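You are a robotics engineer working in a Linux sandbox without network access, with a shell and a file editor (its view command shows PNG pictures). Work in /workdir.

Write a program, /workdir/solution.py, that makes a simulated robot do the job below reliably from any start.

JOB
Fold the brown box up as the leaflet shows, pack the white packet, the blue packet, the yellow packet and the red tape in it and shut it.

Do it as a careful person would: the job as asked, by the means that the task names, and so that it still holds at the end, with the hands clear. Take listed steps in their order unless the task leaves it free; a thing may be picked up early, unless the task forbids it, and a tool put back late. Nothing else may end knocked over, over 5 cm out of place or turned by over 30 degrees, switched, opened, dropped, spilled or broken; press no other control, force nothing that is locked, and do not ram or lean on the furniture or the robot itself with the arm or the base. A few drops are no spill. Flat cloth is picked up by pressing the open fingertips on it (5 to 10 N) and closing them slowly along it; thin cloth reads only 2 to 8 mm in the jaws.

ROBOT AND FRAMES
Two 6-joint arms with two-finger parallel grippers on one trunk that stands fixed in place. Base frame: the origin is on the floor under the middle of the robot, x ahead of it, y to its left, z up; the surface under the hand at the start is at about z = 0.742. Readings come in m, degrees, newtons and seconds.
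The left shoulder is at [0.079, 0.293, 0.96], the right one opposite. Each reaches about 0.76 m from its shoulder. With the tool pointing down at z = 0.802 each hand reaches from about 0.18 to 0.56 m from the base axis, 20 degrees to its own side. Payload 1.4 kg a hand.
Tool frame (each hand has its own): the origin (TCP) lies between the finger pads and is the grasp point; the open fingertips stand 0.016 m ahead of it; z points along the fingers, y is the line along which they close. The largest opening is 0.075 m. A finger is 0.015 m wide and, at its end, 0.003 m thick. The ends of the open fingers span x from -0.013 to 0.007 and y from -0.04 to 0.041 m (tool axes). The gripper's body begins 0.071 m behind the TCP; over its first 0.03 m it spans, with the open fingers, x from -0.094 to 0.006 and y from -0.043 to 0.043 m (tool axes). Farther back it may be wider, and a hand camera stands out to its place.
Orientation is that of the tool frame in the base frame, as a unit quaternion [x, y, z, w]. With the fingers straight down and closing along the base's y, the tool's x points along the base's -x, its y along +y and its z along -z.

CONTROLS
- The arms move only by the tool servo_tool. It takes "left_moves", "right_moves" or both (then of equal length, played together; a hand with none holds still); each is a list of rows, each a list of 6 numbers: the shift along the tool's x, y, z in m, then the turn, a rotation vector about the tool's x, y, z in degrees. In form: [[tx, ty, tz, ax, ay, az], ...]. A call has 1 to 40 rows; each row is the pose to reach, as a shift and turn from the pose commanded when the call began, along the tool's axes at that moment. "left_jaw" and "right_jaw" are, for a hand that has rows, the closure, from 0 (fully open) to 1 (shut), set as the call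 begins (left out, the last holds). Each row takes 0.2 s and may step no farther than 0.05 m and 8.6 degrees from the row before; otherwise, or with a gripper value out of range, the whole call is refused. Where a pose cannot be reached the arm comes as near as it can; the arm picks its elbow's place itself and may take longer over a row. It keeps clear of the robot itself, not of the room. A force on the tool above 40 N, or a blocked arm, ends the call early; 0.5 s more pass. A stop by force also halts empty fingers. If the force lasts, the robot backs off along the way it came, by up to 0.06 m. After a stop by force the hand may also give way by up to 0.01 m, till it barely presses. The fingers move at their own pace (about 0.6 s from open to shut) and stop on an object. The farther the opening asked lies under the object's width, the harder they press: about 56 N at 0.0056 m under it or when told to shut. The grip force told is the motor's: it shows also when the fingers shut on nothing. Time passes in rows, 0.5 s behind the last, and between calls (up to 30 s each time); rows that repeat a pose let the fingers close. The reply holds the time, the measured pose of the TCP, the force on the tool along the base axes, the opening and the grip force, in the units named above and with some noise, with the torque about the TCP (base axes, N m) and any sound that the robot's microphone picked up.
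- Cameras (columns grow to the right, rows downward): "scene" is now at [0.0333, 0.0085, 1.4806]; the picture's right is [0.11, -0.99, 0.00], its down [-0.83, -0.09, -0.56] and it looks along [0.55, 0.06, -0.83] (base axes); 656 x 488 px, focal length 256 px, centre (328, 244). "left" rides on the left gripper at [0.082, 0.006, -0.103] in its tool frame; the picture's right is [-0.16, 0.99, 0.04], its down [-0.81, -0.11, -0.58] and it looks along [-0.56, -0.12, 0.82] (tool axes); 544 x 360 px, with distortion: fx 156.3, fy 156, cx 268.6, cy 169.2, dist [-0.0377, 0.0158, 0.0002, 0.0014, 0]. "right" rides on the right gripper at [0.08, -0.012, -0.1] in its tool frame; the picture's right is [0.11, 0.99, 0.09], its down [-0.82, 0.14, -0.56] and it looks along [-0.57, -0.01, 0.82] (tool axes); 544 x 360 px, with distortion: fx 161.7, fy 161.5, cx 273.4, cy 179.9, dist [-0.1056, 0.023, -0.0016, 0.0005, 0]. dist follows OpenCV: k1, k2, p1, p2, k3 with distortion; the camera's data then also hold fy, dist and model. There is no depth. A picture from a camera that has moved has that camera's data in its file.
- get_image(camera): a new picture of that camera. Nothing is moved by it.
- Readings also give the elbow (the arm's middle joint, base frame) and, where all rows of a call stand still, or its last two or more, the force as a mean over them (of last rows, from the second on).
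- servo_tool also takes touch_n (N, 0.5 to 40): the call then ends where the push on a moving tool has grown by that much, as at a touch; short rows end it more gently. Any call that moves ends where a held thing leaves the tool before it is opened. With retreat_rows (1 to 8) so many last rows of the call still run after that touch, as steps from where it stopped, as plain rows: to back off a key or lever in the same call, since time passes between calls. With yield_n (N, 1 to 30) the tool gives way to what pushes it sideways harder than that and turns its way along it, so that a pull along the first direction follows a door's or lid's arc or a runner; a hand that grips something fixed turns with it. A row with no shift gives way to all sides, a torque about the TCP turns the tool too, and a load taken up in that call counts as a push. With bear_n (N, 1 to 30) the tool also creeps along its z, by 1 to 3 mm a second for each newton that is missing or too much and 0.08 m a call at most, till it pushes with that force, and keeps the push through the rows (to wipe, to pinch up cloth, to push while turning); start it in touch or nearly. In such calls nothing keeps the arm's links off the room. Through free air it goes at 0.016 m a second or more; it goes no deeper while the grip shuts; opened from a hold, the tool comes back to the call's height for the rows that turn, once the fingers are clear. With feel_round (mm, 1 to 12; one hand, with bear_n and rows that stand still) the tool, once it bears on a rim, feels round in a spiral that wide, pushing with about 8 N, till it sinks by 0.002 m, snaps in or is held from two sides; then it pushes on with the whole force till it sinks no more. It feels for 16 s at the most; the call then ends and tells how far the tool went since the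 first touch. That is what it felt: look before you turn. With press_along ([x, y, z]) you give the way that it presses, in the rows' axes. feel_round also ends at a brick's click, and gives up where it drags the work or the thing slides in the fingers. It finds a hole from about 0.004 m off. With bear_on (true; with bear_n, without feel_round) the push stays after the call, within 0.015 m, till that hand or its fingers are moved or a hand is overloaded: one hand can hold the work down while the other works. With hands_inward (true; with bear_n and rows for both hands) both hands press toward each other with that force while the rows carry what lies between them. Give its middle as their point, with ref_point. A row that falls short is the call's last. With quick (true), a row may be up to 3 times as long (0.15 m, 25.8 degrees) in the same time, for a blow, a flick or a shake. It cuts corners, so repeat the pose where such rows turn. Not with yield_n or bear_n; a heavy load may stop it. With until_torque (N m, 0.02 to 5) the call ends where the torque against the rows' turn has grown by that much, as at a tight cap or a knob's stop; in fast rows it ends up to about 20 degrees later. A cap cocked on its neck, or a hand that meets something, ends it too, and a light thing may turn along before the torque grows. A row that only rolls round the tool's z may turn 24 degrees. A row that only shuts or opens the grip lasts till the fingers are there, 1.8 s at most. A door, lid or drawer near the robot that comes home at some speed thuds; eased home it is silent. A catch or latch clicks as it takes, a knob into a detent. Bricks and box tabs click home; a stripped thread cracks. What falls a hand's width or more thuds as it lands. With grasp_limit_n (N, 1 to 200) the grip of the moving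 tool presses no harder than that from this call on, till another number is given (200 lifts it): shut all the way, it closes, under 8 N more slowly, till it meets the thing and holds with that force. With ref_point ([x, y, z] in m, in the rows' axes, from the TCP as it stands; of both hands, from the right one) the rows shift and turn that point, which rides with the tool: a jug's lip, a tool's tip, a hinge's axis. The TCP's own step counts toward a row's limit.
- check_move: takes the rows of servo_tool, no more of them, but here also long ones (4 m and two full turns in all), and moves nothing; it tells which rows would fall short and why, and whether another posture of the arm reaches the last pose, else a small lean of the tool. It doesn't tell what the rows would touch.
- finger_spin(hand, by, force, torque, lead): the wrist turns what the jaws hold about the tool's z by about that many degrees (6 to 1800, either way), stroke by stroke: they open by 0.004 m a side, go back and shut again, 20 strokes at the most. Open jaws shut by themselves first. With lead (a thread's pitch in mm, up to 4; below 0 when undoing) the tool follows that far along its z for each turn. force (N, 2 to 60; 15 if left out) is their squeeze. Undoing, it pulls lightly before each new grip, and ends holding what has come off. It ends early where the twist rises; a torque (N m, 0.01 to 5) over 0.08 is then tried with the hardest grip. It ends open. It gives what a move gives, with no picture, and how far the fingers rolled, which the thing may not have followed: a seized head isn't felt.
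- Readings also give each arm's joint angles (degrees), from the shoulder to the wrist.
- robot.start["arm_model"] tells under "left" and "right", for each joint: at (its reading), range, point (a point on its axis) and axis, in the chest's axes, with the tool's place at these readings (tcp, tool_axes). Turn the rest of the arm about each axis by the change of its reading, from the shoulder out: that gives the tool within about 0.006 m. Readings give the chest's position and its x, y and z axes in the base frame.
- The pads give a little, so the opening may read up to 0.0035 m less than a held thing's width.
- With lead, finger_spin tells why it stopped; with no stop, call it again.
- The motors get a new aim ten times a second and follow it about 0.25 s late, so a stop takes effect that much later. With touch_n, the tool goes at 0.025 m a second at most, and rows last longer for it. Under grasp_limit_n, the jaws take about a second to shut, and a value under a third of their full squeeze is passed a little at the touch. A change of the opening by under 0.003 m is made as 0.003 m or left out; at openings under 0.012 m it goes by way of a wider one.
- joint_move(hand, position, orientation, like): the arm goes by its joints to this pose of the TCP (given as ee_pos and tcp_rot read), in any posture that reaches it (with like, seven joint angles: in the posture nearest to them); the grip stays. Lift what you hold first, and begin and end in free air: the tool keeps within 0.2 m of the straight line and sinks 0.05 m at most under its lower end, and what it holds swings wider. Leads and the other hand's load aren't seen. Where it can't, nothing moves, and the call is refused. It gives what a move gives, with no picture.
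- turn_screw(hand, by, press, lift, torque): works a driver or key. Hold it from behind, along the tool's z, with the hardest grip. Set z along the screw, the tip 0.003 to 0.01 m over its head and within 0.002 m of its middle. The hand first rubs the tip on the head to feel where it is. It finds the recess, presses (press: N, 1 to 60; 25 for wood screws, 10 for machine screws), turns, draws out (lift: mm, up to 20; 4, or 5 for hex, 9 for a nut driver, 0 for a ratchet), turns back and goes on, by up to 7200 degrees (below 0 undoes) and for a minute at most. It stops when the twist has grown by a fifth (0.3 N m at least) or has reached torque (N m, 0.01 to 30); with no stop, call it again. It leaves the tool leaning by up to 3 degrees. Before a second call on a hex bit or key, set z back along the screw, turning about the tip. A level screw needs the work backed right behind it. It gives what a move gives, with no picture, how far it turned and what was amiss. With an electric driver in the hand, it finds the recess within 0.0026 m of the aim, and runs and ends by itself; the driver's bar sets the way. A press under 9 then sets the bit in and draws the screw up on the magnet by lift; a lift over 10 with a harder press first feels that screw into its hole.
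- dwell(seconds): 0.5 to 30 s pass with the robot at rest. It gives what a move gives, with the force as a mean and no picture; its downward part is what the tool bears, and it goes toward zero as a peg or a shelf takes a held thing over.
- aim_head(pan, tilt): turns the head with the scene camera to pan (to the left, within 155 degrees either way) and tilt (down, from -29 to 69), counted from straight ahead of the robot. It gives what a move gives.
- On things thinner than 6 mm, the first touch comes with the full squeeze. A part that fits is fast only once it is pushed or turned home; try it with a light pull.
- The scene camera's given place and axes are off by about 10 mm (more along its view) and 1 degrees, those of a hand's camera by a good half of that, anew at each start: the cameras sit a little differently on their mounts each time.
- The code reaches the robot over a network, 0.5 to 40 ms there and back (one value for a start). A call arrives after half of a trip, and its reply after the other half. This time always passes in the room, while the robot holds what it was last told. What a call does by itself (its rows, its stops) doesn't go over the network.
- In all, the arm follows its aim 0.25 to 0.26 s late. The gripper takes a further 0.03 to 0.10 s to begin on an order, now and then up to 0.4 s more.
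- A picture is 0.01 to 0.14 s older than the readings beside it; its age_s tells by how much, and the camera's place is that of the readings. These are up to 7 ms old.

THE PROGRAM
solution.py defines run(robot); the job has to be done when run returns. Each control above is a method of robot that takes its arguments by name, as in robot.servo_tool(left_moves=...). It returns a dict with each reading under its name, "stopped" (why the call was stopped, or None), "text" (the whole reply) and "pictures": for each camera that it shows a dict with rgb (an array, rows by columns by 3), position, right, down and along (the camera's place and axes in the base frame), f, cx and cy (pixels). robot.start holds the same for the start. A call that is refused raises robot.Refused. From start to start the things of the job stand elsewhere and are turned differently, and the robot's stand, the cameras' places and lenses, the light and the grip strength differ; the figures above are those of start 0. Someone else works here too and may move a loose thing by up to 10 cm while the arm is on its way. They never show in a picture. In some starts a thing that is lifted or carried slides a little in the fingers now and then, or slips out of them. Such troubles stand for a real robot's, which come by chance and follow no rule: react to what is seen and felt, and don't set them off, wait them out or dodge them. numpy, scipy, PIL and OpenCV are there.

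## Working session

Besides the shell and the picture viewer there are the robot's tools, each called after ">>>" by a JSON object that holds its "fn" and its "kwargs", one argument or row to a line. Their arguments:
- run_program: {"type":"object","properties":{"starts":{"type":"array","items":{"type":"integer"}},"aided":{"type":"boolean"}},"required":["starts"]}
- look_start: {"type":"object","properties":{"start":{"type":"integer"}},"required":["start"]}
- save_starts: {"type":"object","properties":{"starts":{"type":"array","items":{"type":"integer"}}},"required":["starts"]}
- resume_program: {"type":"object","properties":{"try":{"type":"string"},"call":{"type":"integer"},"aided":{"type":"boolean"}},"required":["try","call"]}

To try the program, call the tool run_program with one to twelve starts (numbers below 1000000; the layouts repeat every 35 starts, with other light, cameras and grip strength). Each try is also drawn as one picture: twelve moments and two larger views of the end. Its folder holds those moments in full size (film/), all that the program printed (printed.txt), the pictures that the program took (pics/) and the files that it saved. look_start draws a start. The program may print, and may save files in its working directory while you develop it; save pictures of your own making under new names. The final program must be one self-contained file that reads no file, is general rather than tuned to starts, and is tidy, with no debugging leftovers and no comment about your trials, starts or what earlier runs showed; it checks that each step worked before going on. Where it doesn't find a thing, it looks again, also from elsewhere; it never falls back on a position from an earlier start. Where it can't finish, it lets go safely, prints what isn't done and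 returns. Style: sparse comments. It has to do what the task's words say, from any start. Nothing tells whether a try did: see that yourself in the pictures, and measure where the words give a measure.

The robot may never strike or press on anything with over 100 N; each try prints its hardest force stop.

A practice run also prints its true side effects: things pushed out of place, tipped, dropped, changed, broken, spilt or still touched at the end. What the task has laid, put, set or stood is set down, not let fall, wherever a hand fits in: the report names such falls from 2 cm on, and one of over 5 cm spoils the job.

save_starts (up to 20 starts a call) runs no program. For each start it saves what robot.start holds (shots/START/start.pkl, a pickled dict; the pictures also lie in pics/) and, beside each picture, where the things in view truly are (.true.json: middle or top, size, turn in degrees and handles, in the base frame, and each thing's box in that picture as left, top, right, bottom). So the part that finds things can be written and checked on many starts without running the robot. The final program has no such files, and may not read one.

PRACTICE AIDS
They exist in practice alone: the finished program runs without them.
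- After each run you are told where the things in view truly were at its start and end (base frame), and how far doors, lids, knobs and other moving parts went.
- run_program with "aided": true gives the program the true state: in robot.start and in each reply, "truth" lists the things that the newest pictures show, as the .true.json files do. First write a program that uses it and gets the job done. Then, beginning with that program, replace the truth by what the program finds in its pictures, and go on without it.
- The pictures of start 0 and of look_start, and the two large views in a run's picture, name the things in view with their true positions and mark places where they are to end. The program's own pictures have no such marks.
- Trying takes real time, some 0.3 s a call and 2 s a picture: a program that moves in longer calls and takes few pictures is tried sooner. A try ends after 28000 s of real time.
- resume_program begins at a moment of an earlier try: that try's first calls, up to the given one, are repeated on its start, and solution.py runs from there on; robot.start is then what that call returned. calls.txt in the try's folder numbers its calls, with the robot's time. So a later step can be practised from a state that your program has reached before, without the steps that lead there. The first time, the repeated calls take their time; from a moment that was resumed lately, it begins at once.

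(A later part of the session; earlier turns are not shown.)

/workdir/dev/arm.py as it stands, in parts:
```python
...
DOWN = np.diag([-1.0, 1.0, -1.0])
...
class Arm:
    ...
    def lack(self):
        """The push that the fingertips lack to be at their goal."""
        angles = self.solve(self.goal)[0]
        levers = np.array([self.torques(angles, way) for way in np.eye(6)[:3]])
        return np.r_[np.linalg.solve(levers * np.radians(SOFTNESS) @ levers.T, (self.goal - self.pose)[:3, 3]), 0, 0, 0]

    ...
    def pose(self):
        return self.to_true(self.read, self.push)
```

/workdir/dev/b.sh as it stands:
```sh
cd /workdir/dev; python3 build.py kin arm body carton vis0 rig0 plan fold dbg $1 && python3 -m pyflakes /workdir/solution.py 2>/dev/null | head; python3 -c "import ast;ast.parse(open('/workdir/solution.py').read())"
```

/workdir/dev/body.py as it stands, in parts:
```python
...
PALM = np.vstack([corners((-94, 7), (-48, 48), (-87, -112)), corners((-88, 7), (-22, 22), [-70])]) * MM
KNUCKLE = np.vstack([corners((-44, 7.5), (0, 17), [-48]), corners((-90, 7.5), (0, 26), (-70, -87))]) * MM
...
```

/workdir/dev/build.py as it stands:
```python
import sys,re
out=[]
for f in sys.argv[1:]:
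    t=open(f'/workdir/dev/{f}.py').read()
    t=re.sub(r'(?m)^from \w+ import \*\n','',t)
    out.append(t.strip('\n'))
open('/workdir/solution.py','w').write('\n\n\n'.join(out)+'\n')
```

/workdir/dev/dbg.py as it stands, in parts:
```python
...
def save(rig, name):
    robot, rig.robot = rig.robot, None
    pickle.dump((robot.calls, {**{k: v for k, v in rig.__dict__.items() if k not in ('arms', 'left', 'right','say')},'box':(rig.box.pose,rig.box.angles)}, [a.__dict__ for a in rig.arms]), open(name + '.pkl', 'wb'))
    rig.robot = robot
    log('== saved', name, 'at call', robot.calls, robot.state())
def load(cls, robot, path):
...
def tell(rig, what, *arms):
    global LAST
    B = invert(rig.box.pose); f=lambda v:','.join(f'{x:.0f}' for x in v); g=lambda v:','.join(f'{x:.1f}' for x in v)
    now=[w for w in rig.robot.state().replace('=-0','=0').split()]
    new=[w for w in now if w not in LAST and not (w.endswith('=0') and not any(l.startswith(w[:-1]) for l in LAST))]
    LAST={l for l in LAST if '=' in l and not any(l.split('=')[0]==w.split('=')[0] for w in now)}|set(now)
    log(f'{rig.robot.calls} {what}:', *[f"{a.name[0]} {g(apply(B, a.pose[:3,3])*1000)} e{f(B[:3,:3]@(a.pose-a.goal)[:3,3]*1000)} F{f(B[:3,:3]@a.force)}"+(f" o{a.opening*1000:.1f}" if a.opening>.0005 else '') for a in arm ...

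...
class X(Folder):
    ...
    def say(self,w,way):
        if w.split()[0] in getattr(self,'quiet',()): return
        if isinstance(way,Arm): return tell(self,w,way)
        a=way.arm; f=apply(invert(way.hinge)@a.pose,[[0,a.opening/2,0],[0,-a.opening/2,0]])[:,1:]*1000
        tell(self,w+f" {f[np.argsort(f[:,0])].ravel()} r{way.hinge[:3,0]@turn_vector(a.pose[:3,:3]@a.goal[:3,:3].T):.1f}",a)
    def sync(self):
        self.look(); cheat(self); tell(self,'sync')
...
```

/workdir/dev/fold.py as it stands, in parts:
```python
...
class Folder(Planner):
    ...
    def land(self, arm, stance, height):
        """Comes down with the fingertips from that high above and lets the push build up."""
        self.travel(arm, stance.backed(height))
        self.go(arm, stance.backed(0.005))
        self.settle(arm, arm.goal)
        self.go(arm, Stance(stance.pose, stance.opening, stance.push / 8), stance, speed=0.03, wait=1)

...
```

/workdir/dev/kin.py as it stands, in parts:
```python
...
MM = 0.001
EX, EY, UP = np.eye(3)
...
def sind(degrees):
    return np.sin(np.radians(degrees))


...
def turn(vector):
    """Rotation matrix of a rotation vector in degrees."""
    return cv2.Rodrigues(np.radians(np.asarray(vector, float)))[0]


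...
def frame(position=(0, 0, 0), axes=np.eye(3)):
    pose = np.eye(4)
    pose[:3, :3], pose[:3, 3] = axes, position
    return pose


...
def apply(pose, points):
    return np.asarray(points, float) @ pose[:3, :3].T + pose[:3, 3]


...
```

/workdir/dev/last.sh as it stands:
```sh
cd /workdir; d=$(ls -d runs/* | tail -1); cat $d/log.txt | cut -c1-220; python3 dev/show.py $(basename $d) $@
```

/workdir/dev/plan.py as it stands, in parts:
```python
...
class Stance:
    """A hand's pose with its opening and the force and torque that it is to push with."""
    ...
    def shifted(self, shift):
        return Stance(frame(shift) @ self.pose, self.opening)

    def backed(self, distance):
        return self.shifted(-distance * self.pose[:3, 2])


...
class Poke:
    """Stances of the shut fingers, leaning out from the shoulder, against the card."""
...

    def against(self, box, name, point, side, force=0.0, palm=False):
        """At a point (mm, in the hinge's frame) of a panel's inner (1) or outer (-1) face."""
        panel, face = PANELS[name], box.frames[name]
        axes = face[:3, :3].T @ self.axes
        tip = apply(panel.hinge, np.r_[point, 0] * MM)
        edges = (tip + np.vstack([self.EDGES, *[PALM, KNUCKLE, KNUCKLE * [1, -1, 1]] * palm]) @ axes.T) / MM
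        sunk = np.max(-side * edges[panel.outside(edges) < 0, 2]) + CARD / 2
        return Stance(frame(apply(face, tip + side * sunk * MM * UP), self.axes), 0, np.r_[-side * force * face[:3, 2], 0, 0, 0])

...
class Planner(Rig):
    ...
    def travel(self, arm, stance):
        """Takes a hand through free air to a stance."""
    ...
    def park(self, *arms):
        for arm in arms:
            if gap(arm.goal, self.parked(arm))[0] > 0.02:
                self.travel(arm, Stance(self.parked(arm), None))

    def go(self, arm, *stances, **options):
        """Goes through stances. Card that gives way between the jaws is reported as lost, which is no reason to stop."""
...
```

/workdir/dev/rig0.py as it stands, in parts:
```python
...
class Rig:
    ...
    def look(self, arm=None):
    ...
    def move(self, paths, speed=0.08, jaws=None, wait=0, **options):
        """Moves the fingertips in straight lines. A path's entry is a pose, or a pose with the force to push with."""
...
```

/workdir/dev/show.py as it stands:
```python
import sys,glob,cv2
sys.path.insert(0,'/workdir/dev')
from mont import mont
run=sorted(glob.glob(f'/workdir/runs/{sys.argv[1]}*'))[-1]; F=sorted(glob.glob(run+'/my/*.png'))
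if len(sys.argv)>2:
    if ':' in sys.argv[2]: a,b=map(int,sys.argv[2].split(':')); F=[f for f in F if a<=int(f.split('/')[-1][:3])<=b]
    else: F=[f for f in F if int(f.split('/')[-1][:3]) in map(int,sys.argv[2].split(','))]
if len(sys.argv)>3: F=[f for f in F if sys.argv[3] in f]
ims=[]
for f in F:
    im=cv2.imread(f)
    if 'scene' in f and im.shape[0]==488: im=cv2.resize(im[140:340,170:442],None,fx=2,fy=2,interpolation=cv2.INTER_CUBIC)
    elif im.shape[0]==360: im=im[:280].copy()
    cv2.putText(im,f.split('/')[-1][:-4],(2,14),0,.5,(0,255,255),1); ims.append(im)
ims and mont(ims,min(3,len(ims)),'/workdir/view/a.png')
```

View /workdir/view/a.png

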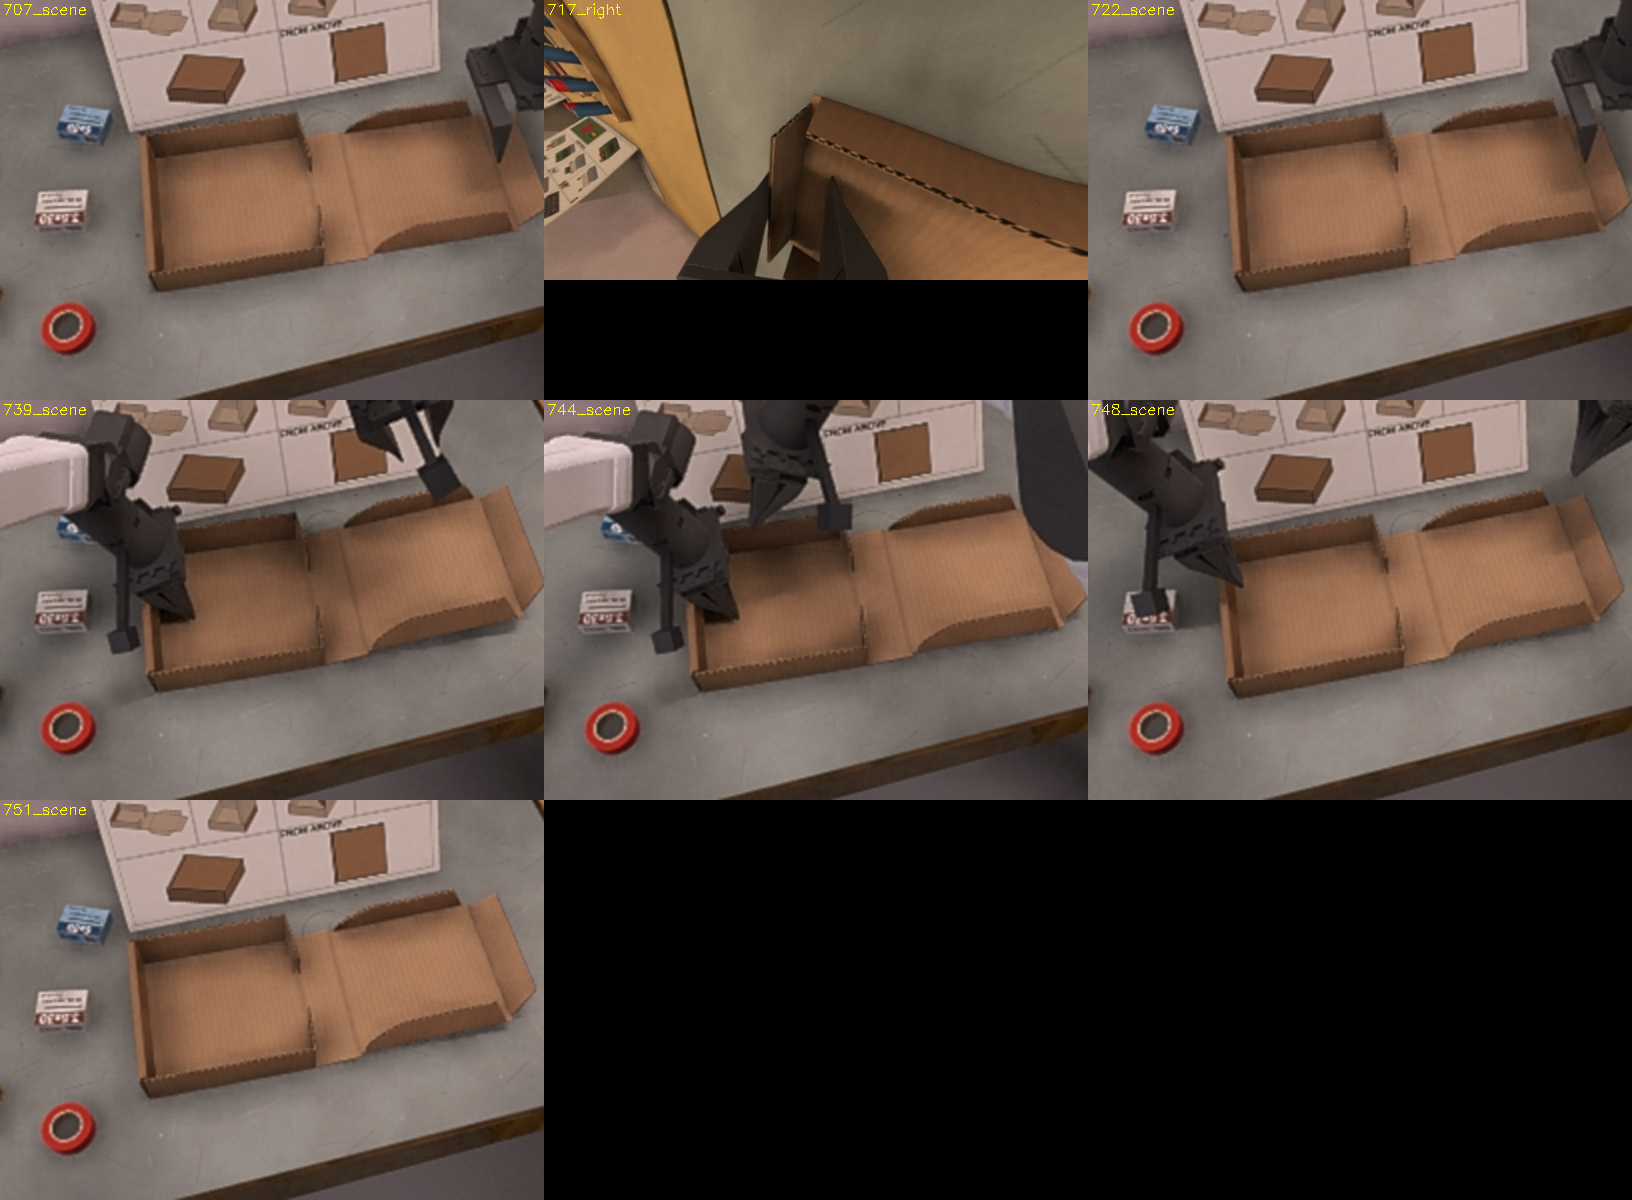

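```bash
cd /workdir/dev && python3 - <<'E'
s=open('plan.py').read()
s=s.replace('''    def against(self, box, name, point, side, force=0.0, palm=False):''','''    def against(self, box, name, point, side, force=0.0, palm=False, opening=0.0):''')
s=s.replace('''        edges = (tip + np.vstack([self.EDGES, *[PALM, KNUCKLE, KNUCKLE * [1, -1, 1]] * palm]) @ axes.T) / MM
''','''        tip = tip + side * np.sign(axes[2, 1]) * axes[:, 1] * opening / 2
        hand = np.vstack([self.EDGES, *[KNUCKLE, KNUCKLE * [1, -1, 1]] * palm])
        edges = (tip + np.vstack([hand + np.sign(hand) * EY * opening / 2, *[PALM] * palm]) @ axes.T) / MM
''').replace("self.axes), 0, np.r_[-side * force","self.axes), opening, np.r_[-side * force")
s=s.replace("tip = tip + side * np.sign(axes[2, 1]) * axes[:, 1] * opening / 2","tip = tip - np.sign(self.axes[2, 1]) * axes[:, 1] * opening / 2")
open('plan.py','w').write(s)
E
cat > x5.py <<'E'
from dbg import *
def run(robot):
    rig = self = load(X, robot, '067_start21/g'); rig.quiet=()
    B=self.box.pose; arm=self.right
    def ax(tilt,lean=0,flip=180): return B[:3,:3]@turn(tilt*EX)@turn(lean*EY)@turn(flip*UP)@DOWN
    pin=Stance(frame(apply(B,[0,-.045,.003]),ax(22)),0,np.r_[-16*UP,0,0,0])
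    self.land(self.left,pin,.09); self.say('pin',self.left)
    def bent(b): return self.box.bent({'back wall':min(b-min(b/4,10),90),'lid':max(b-90,min(b/4,10))})
    way=Poke(arm,B[:3,3],0,0); way.axes=ax(-40)
    def step(b):
        s=way.against(bent(b),'lid',(0,np.interp(b,(10,25,50,80),(175,165,160,70))),-1,0,True)
        return s.shifted(max(0,self.table+.004-s.pose[2,3])*UP)
    s=step(3).shifted(.022*B[:3,1]); self.travel(arm,s.backed(.06)); self.go(arm,s,step(3),speed=.04); self.say('under',arm)
    for part in np.array_split(range(5,131,5),7): self.go(arm,*[step(b) for b in part]); self.say('up %d'%part[-1],arm)
    self.robot.dwell(seconds=7); self.look(); self.say('held',arm)
    self.go(arm,*[step(b) for b in range(125,45,-5)]); self.go(arm,step(50).backed(.05)); self.say('off',arm)
    self.go(self.left,pin.backed(.09)); self.park(self.right,self.left); self.sync(); save(rig,'g')
    B=self.box.pose
    stop=Stance(frame(apply(B,[0,-.102,-.0005]),ax(35)),0,np.r_[-8*UP,0,0,0])
    self.land(self.left,stop,.07)
    way.axes=ax(-36)
    def bent(b,**k): return self.box.bent({'back wall':np.interp(b,(0,64,125),(0,45,90)),'lid':b-np.interp(b,(0,64,125),(0,45,90)),**k})
    def step(b,f=0): return way.against(bent(b),'lid',(0,np.interp(b,(50,80,150,180),(160,66,60,52))),-1,f,True,.066)
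    self.travel(arm,step(45).backed(.05))
    for part in np.array_split(range(45,141,5),7):
        self.go(arm,*[step(b,np.interp(b,(78,135),(0,2))) for b in part],speed=.06); self.say('round %d'%part[-1],arm)
    self.look()
    self.go(self.left,stop.backed(.005),stop.backed(.07)); self.sync(); save(rig,'h')
E
bash b.sh x5
```

```text
(no output)
```

>>> {"fn": "resume_program", "kwargs": {
  "try": "067_start21",
  "call": 751,
  "aided": true
}}

```text
start 21: the program ran to its end; ended at 1507 s after 38 calls; force stops 0; side effects: kit box lid is still touched; picture: runs/068_start21/film.png
truly, at the start (base frame, m): brown box middle [0.386, -0.063, 0.75], turned 173.0 degrees; white packet middle [0.472, 0.172, 0.759], turned 78.0 degrees; brown box inside top [0.386, -0.065, 0.751], turned 173.0 degrees; blue packet middle [0.594, 0.135, 0.759], turned 65.0 degrees; yellow packet middle [0.4, 0.222, 0.758], turned -19.0 degrees; red tape middle [0.324, 0.18, 0.758], turned 21.0 degrees; brown box right side middle [0.27, -0.05, 0.75], turned to 0.0 degrees (shut 90.0, open 0.0); brown box right back ear middle [0.256, -0.171, 0.75], turned to 0.0 degrees (shut 90.0, open 0.0); brown box inner wall middle [0.407, 0.115, 0.75], turned to 0.0 degrees (shut 90.0, open 0.0); brown box wall top middle [0.404, 0.087, 0.75], turned to -0.0 degrees (shut 90.0, open 0.0); brown box right front ear middle [0.284, 0.072, 0.75], turned to -0.0 degrees (shut 90.0, open 0.0); brown box back wall middle [0.373, -0.185, 0.75], turned to -0.0 degrees (shut 90.0, open 0.0); brown box front wall middle [0.4, 0.058, 0.75], turned to -0.0 degrees (shut 90.0, open 0.0); small buffing wheel middle [0.301, 0.381, 0.755], turned -74.0 degrees; knurled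 nut middle [0.372, 0.382, 0.756], turned 108.0 degrees; large buffing wheel middle [0.226, 0.389, 0.755], turned -97.0 degrees
truly, at the end (base frame, m): brown box middle [0.421, 0.002, 0.75], turned 180.0 degrees; white packet middle [0.472, 0.172, 0.759], turned 78.0 degrees; blue packet middle [0.594, 0.135, 0.759], turned 65.0 degrees; yellow packet middle [0.374, 0.273, 0.758], turned -19.0 degrees; red tape middle [0.324, 0.18, 0.758], turned 21.0 degrees; brown box wall top middle [0.422, 0.096, 0.801], turned to 85.1 degrees (shut 90.0, open 0.0); brown box back wall middle [0.421, -0.094, 0.776], turned to 90.5 degrees (shut 90.0, open 0.0); brown box front wall middle [0.422, 0.099, 0.776], turned to 89.5 degrees (shut 90.0, open 0.0); brown box lid middle [0.421, -0.028, 0.865], turned to 45.5 degrees (shut 90.0, open 0.0); brown box inner wall middle [0.422, 0.092, 0.776], turned to 94.1 degrees (shut 90.0, open 0.0); brown box right back ear middle [0.358, -0.091, 0.776], turned to 90.0 degrees (shut 90.0, open 0.0); brown box right front ear middle [0.359, 0.096, 0.776], turned to 89.6 degrees (shut 90.0, open 0.0); brown box right lid wing middle [0.337, -0.012, 0.853], turned to 99.1 degrees (shut 90.0, open 0.0); brown box lid flap middle [0.422, 0.058, 0.924], turned to 54.6 degrees (shut 90.0, open 0.0); brown box right side middle [0.329, 0.002, 0.776], turned to 89.2 degrees (shut 90.0, open 0.0); box leaflet middle [0.665, -0.13, 0.881], turned -91.0 degrees
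truly, parts that move: brown box right side turns from 90 (shut) to 0 (open) degrees: 0 at the start, 0 to 89.2 on the way, 89.2 at the end; brown box right back ear turns from 90 (shut) to 0 (open) degrees: 0 at the start, 0 to 90 on the way, 90 at the end; brown box inner wall turns from 90 (shut) to 0 (open) degrees: 0 at the start, 0 to 94.1 on the way, 94.1 at the end; brown box wall top turns from 90 (shut) to 0 (open) degrees: -0 at the start, -0 to 85.1 on the way, 85.1 at the end; brown box right front ear turns from 90 (shut) to 0 (open) degrees: -0 at the start, -0 to 89.6 on the way, 89.6 at the end; brown box back wall turns from 90 (shut) to 0 (open) degrees: -0 at the start, -0.1 to 90.5 on the way, 90.5 at the end; brown box front wall turns from 90 (shut) to 0 (open) degrees: -0 at the start, -0 to 89.5 on the way, 89.5 at the end; brown box lid flap turns from 90 (shut) to 0 (open) degrees: 26.6 at the start, 26.6 to 94.7 on the way, 54.6 at the end
```

```bash
cd /workdir && bash dev/last.sh
```

```text
757 pin: l 0.6,-47.9,4.8 e1,-3,2 F-0,-1,21 | box425,-12,750/177/0 LBe=84 LFe=90 Ls=89 RBe=86 Rs=89 bw=7 fw=90 in=94 lid=-3 top=85
759 under: r -0.3,326.8,2.6 e-0,3,0 F-0,3,2 | Lw=97 Rw=99 flap=60 fw=89
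760 up 20: r 0.7,313.5,51.5 e1,3,-1 F-2,2,-1 | flap=55 lid=0
761 up 40: r -0.6,278.4,118.1 e-1,5,-1 F-0,0,0 | lid=5
762 up 60: r -0.9,205.2,146.5 e-1,2,-0 F-4,3,0 | flap=54 lid=11
763 up 80: r -0.6,133.5,114.9 e-1,3,-1 F0,1,-0 | bw=66 lid=10
764 up 100: r -0.4,91.4,119.6 e-0,4,-1 F0,1,1 | bw=87 lid=9
765 up 115: r -0.9,76.6,113.9 e-1,7,-2 F2,4,-0 | bw=90 lid=17
766 up 130: r -1.6,58.1,105.2 e-2,5,-1 F0,3,2 | lid=35
768 held: r -1.6,58.1,105.2 e-2,5,-1 F0,3,2 |
770 off: r 0.2,278.3,186.4 e0,-0,-1 F2,-2,-1 | LBe=85 flap=55 lid=16
774 sync: | box421,-2,750/179/0
== saved g at call 774 box421,-2,750/179/0 Rw=99 flap=55
780 round 55: r 0.3,257.1,122.0 e0,0,-1 F-1,1,0 o66.3 | fw=90 lid=15
781 round 70: r 0.8,197.2,108.4 e1,1,0 F-1,0,-0 o66.3 | box421,-1,750/179/0 bw=51 lid=17
782 round 85: r 0.8,158.3,90.3 e1,0,0 F1,1,-0 o66.3 | box421,2,750/179/0 LBe=87 RBe=87 bw=61 lid=18
783 round 100: r 0.2,130.9,93.2 e0,-1,0 F-4,-0,-1 o66.3 | box421,2,750/180/0 LBe=88 RBe=88 bw=74 lid=20
784 round 115: r 0.3,104.3,89.0 e0,-2,-1 F4,2,1 o66.3 | LBe=89 RBe=89 bw=86 lid=23
785 round 130: r 0.2,85.6,80.9 e0,0,1 F4,2,2 o66.3 | LBe=90 RBe=90 bw=90 lid=35
786 round 140: r -0.1,76.8,73.9 e-0,-1,2 F0,2,2 o66.3 | lid=46
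789 sync: |
== saved h at call 789 box421,2,750/180/0 LBe=90 LFe=90 Lw=97 RBe=90 Rw=99 bw=90 fw=90 in=94 lid=46 top=85
```

View /workdir/view/a.png

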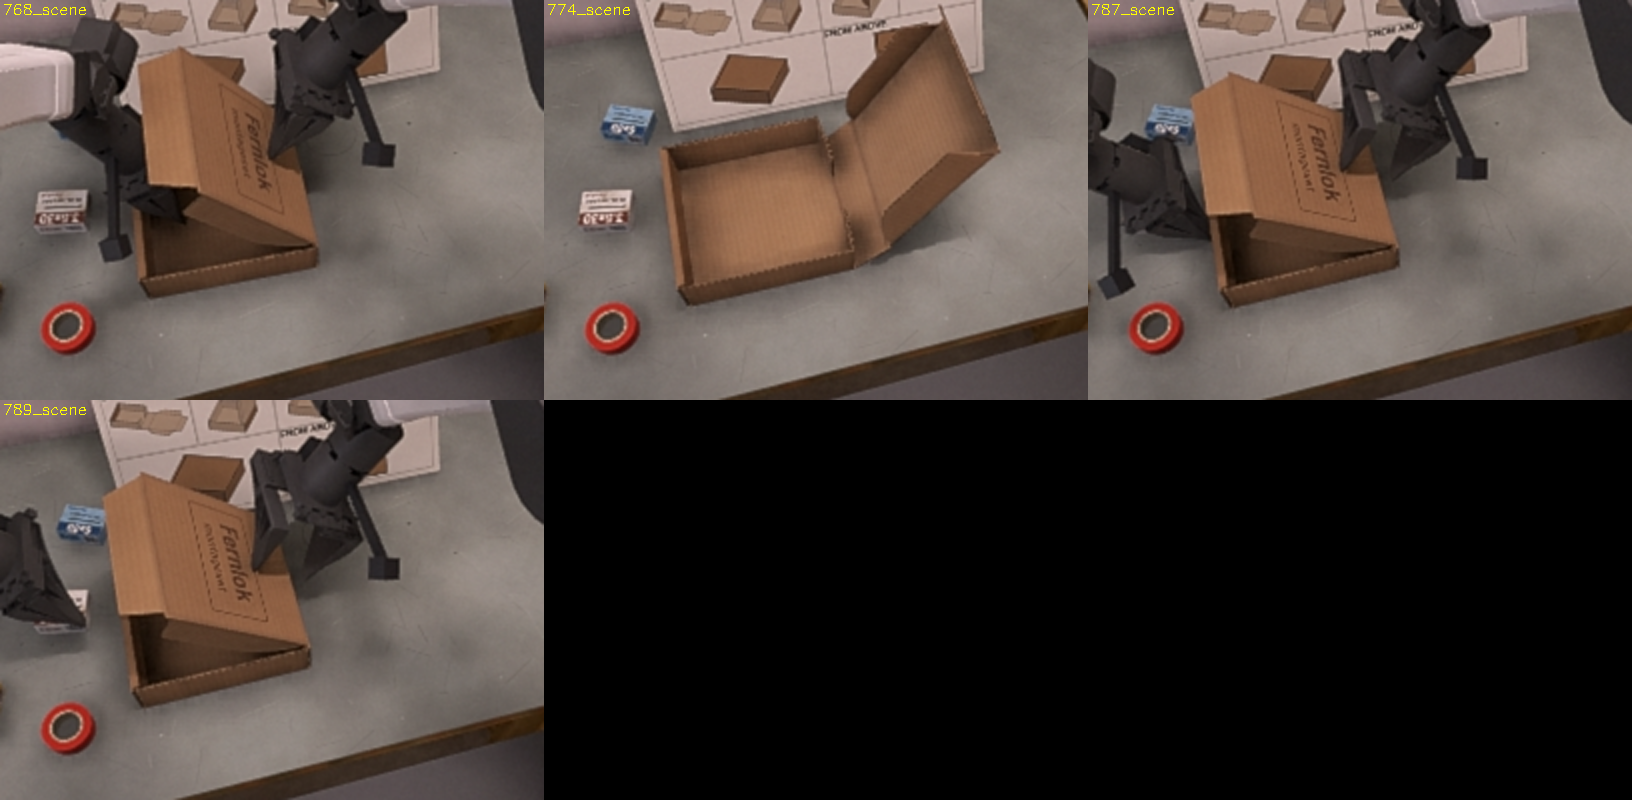

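```bash
cd /workdir/dev && cat > x6.py <<'E'
from dbg import *
def run(robot):
    rig = self = load(X, robot, '068_start21/h'); rig.quiet=()
    B=self.box.pose; arm=self.right; L=self.left
    def ax(tilt,lean=0,flip=180): return B[:3,:3]@turn(tilt*EX)@turn(lean*EY)@turn(flip*UP)@DOWN
    way=Poke(arm,B[:3,3],0,0); way.axes=ax(-36)
    tuck=Poke(L,B[:3,3],0,0); tuck.axes=ax(42)
    def bent(l,a=55): return self.box.bent({'back wall':90,'lid':l,'flap':a})
    def lid(l,f=2,back=0):
        s=way.against(bent(l),'lid',(0,min(52/sind(l),61)),-1,f,True,.066); s.push[:3]-=back*B[:3,1]; return s
    def flap(l,a,f=0): return tuck.against(bent(l,a),'flap',(0,27),-1,f)
    def both(r,l,w):
        self.move({arm:[(r.pose,r.push)],L:[(l.pose,l.push)]},speed=.03,wait=1); tell(self,w,arm,L)
    self.go(arm,lid(55),lid(60),lid(68),speed=.04); self.say('lid',arm)
    self.travel(L,flap(68,45).backed(.02)); self.go(L,flap(68,50))
    for a in (58,66,74,82,88,92):
        f=np.interp(a,(55,95),(0,4.5)); both(lid(68,1.5,f),flap(68,a,f),'flap %d'%a)
    self.look(L); self.look()
    for l in (72,75,78): both(lid(l,3,4.5),flap(l,92,4.5),'down %d'%l)
    for a in (95,98,101,104,107,110):
        both(lid(78,3,4.5),flap(78,a,4.5),'in %d'%a)
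        if self.robot.known['brown box lid']['now']>77.2: break
    self.look(L)
    both(lid(81,5,4.5),flap(81,a,4.5),'deep')
    save(rig,'i')
    both(lid(81,5),flap(81,a).backed(.012),'away')
    self.go(L,flap(81,a).backed(.05))
    for l in (84,87,90): self.go(arm,lid(l,5),speed=.03); self.say('lid',arm)
    self.go(arm,lid(90,12),wait=10); self.say('press',arm)
    self.go(arm,lid(90,0),lid(90,0).shifted(.004*B[:3,1]+.004*UP),lid(90,0).backed(.05),speed=.02); self.say('off',arm); self.look(L); self.look()
    for k in range(3): self.robot.dwell(seconds=30); tell(self,'wait')
E
bash b.sh x6
```

```text
(no output)
```

>>> {"fn": "resume_program", "kwargs": {
  "try": "068_start21",
  "call": 789,
  "aided": true
}}

```text
start 21: the program ran to its end; ended at 1625 s after 29 calls; force stops 0; side effects: kit box lid is still touched; picture: runs/069_start21/film.png
truly, at the start (base frame, m): brown box middle [0.386, -0.063, 0.75], turned 173.0 degrees; white packet middle [0.472, 0.172, 0.759], turned 78.0 degrees; brown box inside top [0.386, -0.065, 0.751], turned 173.0 degrees; blue packet middle [0.594, 0.135, 0.759], turned 65.0 degrees; yellow packet middle [0.4, 0.222, 0.758], turned -19.0 degrees; red tape middle [0.324, 0.18, 0.758], turned 21.0 degrees; brown box right side middle [0.27, -0.05, 0.75], turned to 0.0 degrees (shut 90.0, open 0.0); brown box right back ear middle [0.256, -0.171, 0.75], turned to 0.0 degrees (shut 90.0, open 0.0); brown box inner wall middle [0.407, 0.115, 0.75], turned to 0.0 degrees (shut 90.0, open 0.0); brown box wall top middle [0.404, 0.087, 0.75], turned to -0.0 degrees (shut 90.0, open 0.0); brown box right front ear middle [0.284, 0.072, 0.75], turned to -0.0 degrees (shut 90.0, open 0.0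); brown box back wall middle [0.373, -0.185, 0.75], turned to -0.0 degrees (shut 90.0, open 0.0); brown box front wall middle [0.4, 0.058, 0.75], turned to -0.0 degrees (shut 90.0, open 0.0); small buffing wheel middle [0.301, 0.381, 0.755], turned -74.0 degrees; knurled nut middle [0.372, 0.382, 0.756], turned 108.0 degrees; large buffing wheel middle [0.226, 0.389, 0.755], turned -97.0 degrees
truly, at the end (base frame, m): brown box middle [0.421, 0.002, 0.75], turned -180.0 degrees; white packet middle [0.472, 0.172, 0.759], turned 78.0 degrees; brown box inside top [0.421, 0.0, 0.751], turned -180.0 degrees; blue packet middle [0.594, 0.135, 0.759], turned 65.0 degrees; yellow packet middle [0.374, 0.273, 0.758], turned -19.0 degrees; red tape middle [0.324, 0.18, 0.758], turned 21.0 degrees; brown box back wall middle [0.422, -0.101, 0.775], turned to 76.6 degrees (shut 90.0, open 0.0); brown box wall top middle [0.421, 0.095, 0.801], turned to 85.0 degrees (shut 90.0, open 0.0); brown box lid middle [0.422, -0.044, 0.866], turned to 56.9 degrees (shut 90.0, open 0.0); brown box front wall middle [0.421, 0.099, 0.776], turned to 89.5 degrees (shut 90.0, open 0.0); brown box right back ear middle [0.358, -0.092, 0.776], turned to 88.6 degrees (shut 90.0, open 0.0); brown box inner wall middle [0.421, 0.091, 0.776], turned to 94.1 degrees (shut 90.0, open 0.0); brown box left back ear middle [0.485, -0.092, 0.776], turned to 88.6 degrees (shut 90.0, open 0.0); brown box right front ear middle [0.359, 0.095, 0.776], turned to 89.6 degrees (shut 90.0, open 0.0); brown box right lid wing middle [0.337, -0.027, 0.855], turned to 98.4 degrees (shut 90.0, open 0.0); brown box left lid wing middle [0.506, -0.026, 0.855], turned to 96.5 degrees (shut 90.0, open 0.0)
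truly, parts that move: brown box right side turns from 90 (shut) to 0 (open) degrees: 0 at the start, 0 to 89.2 on the way, 89.2 at the end; brown box right back ear turns from 90 (shut) to 0 (open) degrees: 0 at the start, 0 to 90 on the way, 88.6 at the end; brown box inner wall turns from 90 (shut) to 0 (open) degrees: 0 at the start, 0 to 94.1 on the way, 94.1 at the end; brown box wall top turns from 90 (shut) to 0 (open) degrees: -0 at the start, -0 to 85.1 on the way, 85 at the end; brown box right front ear turns from 90 (shut) to 0 (open) degrees: -0 at the start, -0 to 89.6 on the way, 89.6 at the end; brown box back wall turns from 90 (shut) to 0 (open) degrees: -0 at the start, -0 to 90.5 on the way, 76.6 at the end; brown box front wall turns from 90 (shut) to 0 (open) degrees: -0 at the start, -0 to 89.5 on the way, 89.5 at the end; brown box lid flap turns from 90 (shut) to 0 (open) degrees: 49.3 at the start, 30.4 to 88 on the way, 44 at the end
```

```bash
cd /workdir && bash dev/last.sh
```

```text
790 lid: r 0.5,68.0,56.4 e0,-4,3 F1,-0,2 o66.6 | box421,7,750/180/0 Lw=97 Rs=89 Rw=99 bw=90 flap=55 fw=90 in=94 lid=64 top=85
793 flap 58: r 0.0,68.7,55.4 e0,-3,2 F0,-0,2 o66.3 l -0.1,-98.3,104.9 e-0,-3,-0 F-1,-1,1 | box422,5,750/-180/0 flap=66 lid=67
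794 flap 66: r 0.0,69.0,54.7 e0,-3,1 F1,1,0 o66.3 l 0.6,-95.5,98.8 e1,-2,-3 F1,-1,0 | box421,3,750/-180/0 flap=69 lid=69
795 flap 74: r 0.3,68.6,54.3 e0,-3,1 F-0,1,1 o66.3 l 0.6,-93.2,95.4 e1,-3,-4 F1,-3,1 | box421,2,750/-180/0 flap=76
796 flap 82: r 0.4,68.5,54.2 e0,-3,1 F1,3,2 o66.6 l 0.6,-89.9,93.4 e1,-2,-4 F-0,-4,1 | flap=84
797 flap 88: r 0.4,68.1,54.1 e0,-3,1 F0,4,2 o66.6 l 1.5,-87.0,91.2 e1,-1,-5 F1,-4,0 | flap=88 lid=72
798 flap 92: r 0.6,69.5,53.2 e1,-2,-0 F2,5,2 o66.6 l 1.7,-85.2,90.2 e2,-1,-5 F4,-5,2 | box421,3,750/-180/0 bw=86 flap=69 lid=80
801 down 72: r 0.8,70.1,47.8 e1,-1,-1 F1,2,2 o66.6 l 1.9,-86.5,82.4 e2,1,0 F-1,-2,1 | box421,2,750/-180/0 RFe=90 bw=87 flap=64 lid=82
802 down 75: r 0.9,70.1,45.0 e1,-1,-1 F0,2,2 o66.6 l 1.7,-88.0,72.8 e2,1,0 F0,-3,0 | box421,1,750/-180/0 flap=63 lid=85
803 down 78: r 0.5,70.4,41.1 e0,-1,-2 F-1,3,1 o66.6 l 1.3,-88.5,67.0 e1,1,4 F1,-3,1 | box422,0,750/-180/0 flap=55 lid=86
804 in 95: r 0.5,70.4,41.1 e0,-1,-2 F-0,4,3 o66.6 l 1.2,-88.3,66.7 e1,0,4 F0,-6,3 | lid=87
806 deep: r 0.7,70.6,39.0 e1,-1,-1 F2,4,4 o66.6 l 0.9,-88.8,62.2 e1,0,9 F2,-6,4 | Lw=96 Rw=98 flap=45 lid=88
== saved i at call 806 box422,0,750/-180/0 Lw=96 Rs=89 Rw=98 bw=87 flap=45 fw=90 in=94 lid=88 top=85
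807 away: r -0.1,71.4,38.8 e-0,0,-1 F-0,1,4 o66.8 l 1.6,-95.7,62.6 e2,1,1 F0,-0,-1 | flap=44
809 lid: r 0.1,71.5,38.3 e0,0,1 F-1,2,6 o66.8 |
810 lid: r 0.1,71.6,37.9 e0,0,4 F1,2,7 o66.8 | bw=88 flap=43
811 lid: r -0.0,71.9,36.8 e-0,1,5 F-0,2,8 o66.8 | bw=87 flap=42
812 press: r -0.1,70.7,35.9 e-0,-1,5 F1,1,13 o67.1 | flap=30 lid=90
813 off: r 0.1,100.3,72.2 e0,-0,0 F3,-0,1 o66.3 | box421,2,750/-180/0 bw=77 flap=44 lid=57
816 wait: | LBe=89 RBe=89
817 wait: |
818 wait: |
```

View /workdir/view/a.png

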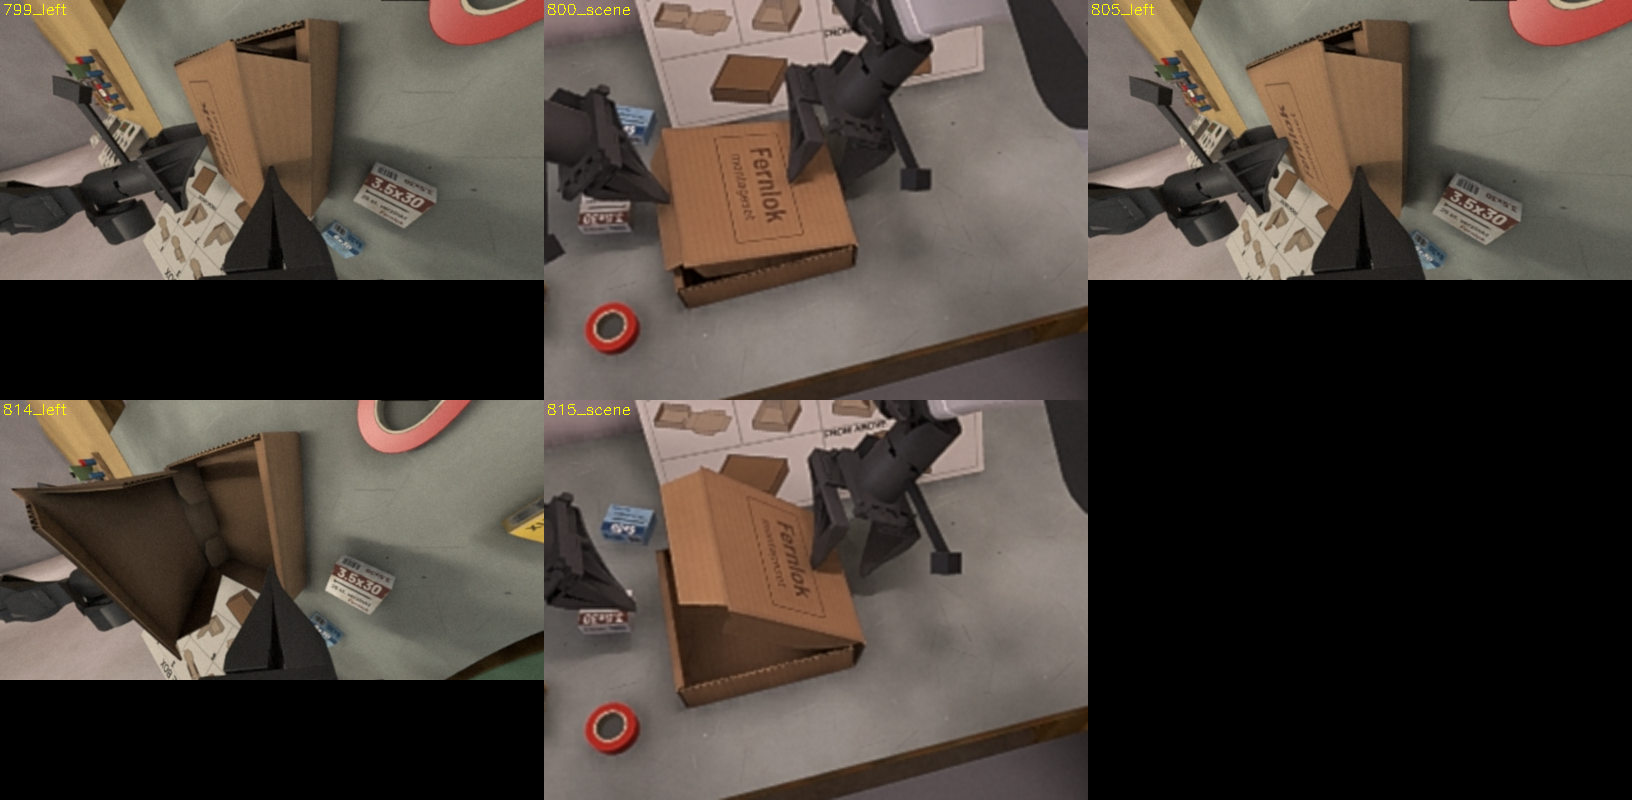

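```bash
cd /workdir/dev && cat > x6.py <<'E'
from dbg import *
def run(robot):
    rig = self = load(X, robot, '068_start21/h'); rig.quiet=()
    B=self.box.pose; arm=self.right; L=self.left
    def ax(tilt,lean=0,flip=180): return B[:3,:3]@turn(tilt*EX)@turn(lean*EY)@turn(flip*UP)@DOWN
    way=Poke(arm,B[:3,3],0,0); way.axes=ax(-36)
    A=ax(25); up=A[:,1]*np.sign(A[2,1])
    def bent(l,a=55): return self.box.bent({'back wall':90,'lid':l,'flap':a})
    def lid(l,f=2):
        s=way.against(bent(l),'lid',(0,min(52/sind(l),61)),-1,f,True,.066); return s
    def flap(l,a): return Stance(frame(apply(bent(l,a).frames['flap'],[0,.361,-.0015])+up*.0375,A),.075)
    def both(r,l,w,down=None):
        push=L.push+.8*L.lack(); push[2]=np.clip(push[2],-2,1)
        self.move({arm:[(r.pose,r.push-np.r_[push[:2],0,0,0,0])],L:[(l.pose,push)]},speed=.03,wait=1); tell(self,w+' %s'%(push[:3]@B[:3,:3]),arm,L)
    self.go(arm,lid(55),lid(60),lid(66),speed=.04); self.say('lid',arm)
    self.travel(L,flap(62,50).backed(.02)); self.go(L,flap(64,55))
    for a in (58,64,70,76,82,88,92,92):
        both(lid(64,0),flap(69,a),'flap %d'%a)
    self.look(L); self.look()
    for l in (72,75,77.5): both(lid(l-3,0),flap(l,92),'down %d'%l)
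    for a in (95,98,101,104,107,110):
        both(lid(75,0),flap(77.5,a),'in %d'%a)
        if self.robot.known['brown box lid']['now']+self.robot.known['brown box back wall']['now']>167.2: break
    self.look(L)
    both(lid(79,5),flap(78,a),'deep')
    save(rig,'i')
    self.move({arm:[(lid(80).pose,lid(80,5).push)],L:[flap(78,a).shifted(-.008*B[:3,1]+.005*UP).pose]},speed=.03); tell(self,'away',arm,L)
    self.go(L,Stance(L.goal,.075).backed(.05))
    for l in (84,87,90): self.go(arm,lid(l,5),speed=.03); self.say('lid',arm)
    self.go(arm,lid(90,12),wait=10); self.say('press',arm)
    self.go(arm,lid(90,0),lid(90,0).shifted(.004*B[:3,1]+.004*UP),lid(90,0).backed(.05),speed=.02); self.say('off',arm); self.look(L); self.look()
    for k in range(3): self.robot.dwell(seconds=30); tell(self,'wait')
E
bash b.sh x6
```

```text
(no output)
```

>>> {"fn": "resume_program", "kwargs": {
  "try": "068_start21",
  "call": 789,
  "aided": true
}}

```text
start 21: the program ran to its end; ended at 1631 s after 33 calls; force stops 0; side effects: none; picture: runs/070_start21/film.png
truly, at the start (base frame, m): brown box middle [0.386, -0.063, 0.75], turned 173.0 degrees; white packet middle [0.472, 0.172, 0.759], turned 78.0 degrees; brown box inside top [0.386, -0.065, 0.751], turned 173.0 degrees; blue packet middle [0.594, 0.135, 0.759], turned 65.0 degrees; yellow packet middle [0.4, 0.222, 0.758], turned -19.0 degrees; red tape middle [0.324, 0.18, 0.758], turned 21.0 degrees; brown box right side middle [0.27, -0.05, 0.75], turned to 0.0 degrees (shut 90.0, open 0.0); brown box right back ear middle [0.256, -0.171, 0.75], turned to 0.0 degrees (shut 90.0, open 0.0); brown box inner wall middle [0.407, 0.115, 0.75], turned to 0.0 degrees (shut 90.0, open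 0.0); brown box wall top middle [0.404, 0.087, 0.75], turned to -0.0 degrees (shut 90.0, open 0.0); brown box right front ear middle [0.284, 0.072, 0.75], turned to -0.0 degrees (shut 90.0, open 0.0); brown box back wall middle [0.373, -0.185, 0.75], turned to -0.0 degrees (shut 90.0, open 0.0); brown box front wall middle [0.4, 0.058, 0.75], turned to -0.0 degrees (shut 90.0, open 0.0); small buffing wheel middle [0.301, 0.381, 0.755], turned -74.0 degrees; knurled nut middle [0.372, 0.382, 0.756], turned 108.0 degrees; large buffing wheel middle [0.226, 0.389, 0.755], turned -97.0 degrees
truly, at the end (base frame, m): brown box middle [0.422, 0.004, 0.75], turned 180.0 degrees; white packet middle [0.472, 0.172, 0.759], turned 78.0 degrees; blue packet middle [0.594, 0.135, 0.759], turned 65.0 degrees; yellow packet middle [0.374, 0.273, 0.758], turned -19.0 degrees; red tape middle [0.324, 0.18, 0.758], turned 21.0 degrees; brown box back wall middle [0.422, -0.094, 0.776], turned to 87.7 degrees (shut 90.0, open 0.0); brown box right back ear middle [0.359, -0.09, 0.776], turned to 89.5 degrees (shut 90.0, open 0.0); brown box wall top middle [0.423, 0.097, 0.801], turned to 85.0 degrees (shut 90.0, open 0.0); brown box inner wall middle [0.423, 0.093, 0.776], turned to 94.2 degrees (shut 90.0, open 0.0); brown box lid middle [0.422, -0.003, 0.798], turned to 94.4 degrees (shut 90.0, open 0.0); brown box front wall middle [0.423, 0.1, 0.776], turned to 89.5 degrees (shut 90.0, open 0.0); brown box lid flap middle [0.423, 0.089, 0.773], turned to 85.3 degrees (shut 90.0, open 0.0); brown box right front ear middle [0.36, 0.097, 0.776], turned to 89.6 degrees (shut 90.0, open 0.0); brown box right lid wing middle [0.338, 0.0, 0.778], turned to 98.4 degrees (shut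 90.0, open 0.0); brown box right side middle [0.331, 0.004, 0.776], turned to 89.6 degrees (shut 90.0, open 0.0); brown box left side middle [0.514, 0.003, 0.776], turned to 89.6 degrees (shut 90.0, open 0.0)
truly, parts that move: brown box right side turns from 90 (shut) to 0 (open) degrees: 0 at the start, 0 to 89.6 on the way, 89.6 at the end; brown box right back ear turns from 90 (shut) to 0 (open) degrees: 0 at the start, 0 to 90 on the way, 89.5 at the end; brown box inner wall turns from 90 (shut) to 0 (open) degrees: 0 at the start, 0 to 94.2 on the way, 94.2 at the end; brown box wall top turns from 90 (shut) to 0 (open) degrees: -0 at the start, -0 to 85.1 on the way, 85 at the end; brown box right front ear turns from 90 (shut) to 0 (open) degrees: -0 at the start, -0 to 89.6 on the way, 89.6 at the end; brown box back wall turns from 90 (shut) to 0 (open) degrees: -0 at the start, -0 to 90.5 on the way, 87.7 at the end; brown box front wall turns from 90 (shut) to 0 (open) degrees: -0 at the start, -0 to 89.5 on the way, 89.5 at the end; brown box lid turns from 90 (shut) to 0 (open) degrees: 45.5 at the start, 45.5 to 94.5 on the way, 94.4 at the end
```

```bash
cd /workdir && bash dev/last.sh
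```

```text
790 lid: r 0.1,68.1,59.4 e0,-4,4 F2,0,3 o66.6 | box421,7,750/180/0 LBe=90 RBe=90 RFe=90 Rw=99 bw=90 flap=55 fw=90 in=94 lid=61 top=85
793 flap 58 [-0.1  0.5 -0.5]: r 2.1,70.1,58.8 e2,-2,1 F1,0,-0 o66.3 l 0.1,-65.8,114.7 e0,-0,-0 F-0,-0,1 o74.9 | box421,1,750/-180/0 Lw=97 flap=61 lid=69
794 flap 64 [-0.1  0.6 -0.6]: r 2.1,70.1,58.7 e2,-2,1 F0,1,-1 o66.3 l 0.9,-64.1,111.4 e1,-1,-1 F0,-2,1 o74.9 | flap=62 lid=70
795 flap 70 [-0.2  0.7 -0.5]: r 2.2,69.9,58.7 e2,-2,1 F-1,1,-0 o66.3 l 0.9,-63.5,108.5 e1,-2,-1 F1,-2,0 o74.9 | flap=65
796 flap 76 [-0.2  1.  -0.4]: r 2.2,69.9,58.4 e2,-2,1 F2,2,1 o66.3 l 0.8,-60.8,105.4 e1,-2,-2 F-3,0,1 o74.9 | flap=71 lid=71
797 flap 82 [-0.3  1.2  0. ]: r 2.1,70.1,58.5 e2,-2,1 F-1,2,1 o66.6 l 0.5,-59.3,104.8 e1,-3,-1 F0,-3,-0 o74.9 | box422,1,750/-180/0 flap=74
798 flap 88 [-0.3  1.8 -0.1]: r 3.6,70.7,58.1 e4,-1,0 F0,3,1 o66.6 l -0.2,-54.4,103.8 e-0,-1,-1 F3,-3,0 o74.9 | box421,1,750/179/0 bw=89 flap=82 lid=72
799 flap 92 [-0.3  2.  -0. ]: r 3.6,70.9,58.0 e4,-1,0 F1,3,1 o66.6 l 0.0,-53.3,103.9 e0,-2,1 F1,-3,1 o74.9 | bw=88 flap=84
800 flap 92 [-0.3  2.5 -0.4]: r 3.7,71.0,58.0 e4,-1,0 F1,3,-1 o66.6 l 0.0,-51.5,104.4 e0,-0,1 F2,-3,1 o74.9 | LBe=89 flap=87
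803 down 72 [-0.3  2.6 -0.7]: r 3.4,70.8,54.8 e3,-1,3 F-0,2,2 o66.6 l 0.2,-53.5,93.4 e0,-1,-0 F1,-1,1 o74.9 | Rs=89 flap=88 lid=75
804 down 75 [-0.4  2.7 -0.7]: r 3.6,71.0,52.9 e4,-1,4 F-0,3,2 o66.6 l -0.0,-53.9,84.4 e-0,0,0 F1,-2,1 o74.9 | flap=89 lid=78
805 down 77 [-0.4  2.7 -0.7]: r 3.3,70.8,49.6 e3,-1,3 F1,2,1 o66.6 l -1.0,-54.3,79.9 e-1,0,4 F-0,-3,1 o74.9 | box422,1,750/179/0 RBe=89 bw=87 flap=90 lid=79
806 in 95 [-0.4  3.  -1.7]: r 2.8,70.9,47.5 e3,-1,2 F3,2,2 o66.6 l -1.8,-53.4,77.1 e-2,-0,1 F0,-2,2 o74.9 | box423,1,750/179/0 bw=86 lid=80
807 in 98 [-0.2  3.3 -2. ]: r 2.5,70.6,47.6 e2,-1,2 F-0,2,2 o66.6 l -1.9,-51.6,76.3 e-2,-0,1 F0,-3,1 o74.9 | flap=94
808 in 101 [-0.   3.4 -2. ]: r 2.6,70.6,47.4 e3,-1,1 F-0,4,1 o66.6 l -1.6,-49.0,74.7 e-2,1,-1 F1,-3,1 o74.9 | flap=99 lid=81
810 deep [ 0.2  3.1 -1.7]: r 2.4,70.0,44.1 e2,-1,2 F1,2,6 o66.8 l -0.3,-49.5,68.6 e-0,0,-5 F-0,-3,-0 o74.9 | box422,1,750/180/0 Ls=89 bw=87 flap=98 lid=83
== saved i at call 810 box422,1,750/180/0 Ls=89 RBe=89 RFe=90 Rs=89 Rw=99 bw=87 flap=98 fw=90 in=94 lid=83 top=85
811 away: r 1.7,70.4,41.5 e2,-1,1 F1,1,4 o66.8 l 0.1,-59.7,77.4 e0,-2,-1 F-1,1,0 o74.9 | box422,2,750/180/0 flap=91 fw=89 lid=85
813 lid: r 1.4,70.6,37.9 e1,-1,1 F0,-1,4 o66.8 | Rw=98 flap=90 lid=88
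814 lid: r 0.3,71.8,32.3 e0,1,-2 F1,1,7 o65.0 | Ls=90 Rs=90 bw=88 flap=85 fw=90 lid=94
815 lid: r 1.2,69.9,32.4 e1,-1,1 F-3,1,7 o64.5 |
816 press: r 1.0,70.1,32.3 e1,-1,1 F0,0,13 o64.2 |
817 off: r 0.8,100.5,72.1 e1,-0,0 F1,-0,-0 o66.0 | box422,4,750/180/0 RBe=90
820 wait: |
821 wait: |
822 wait: |
```

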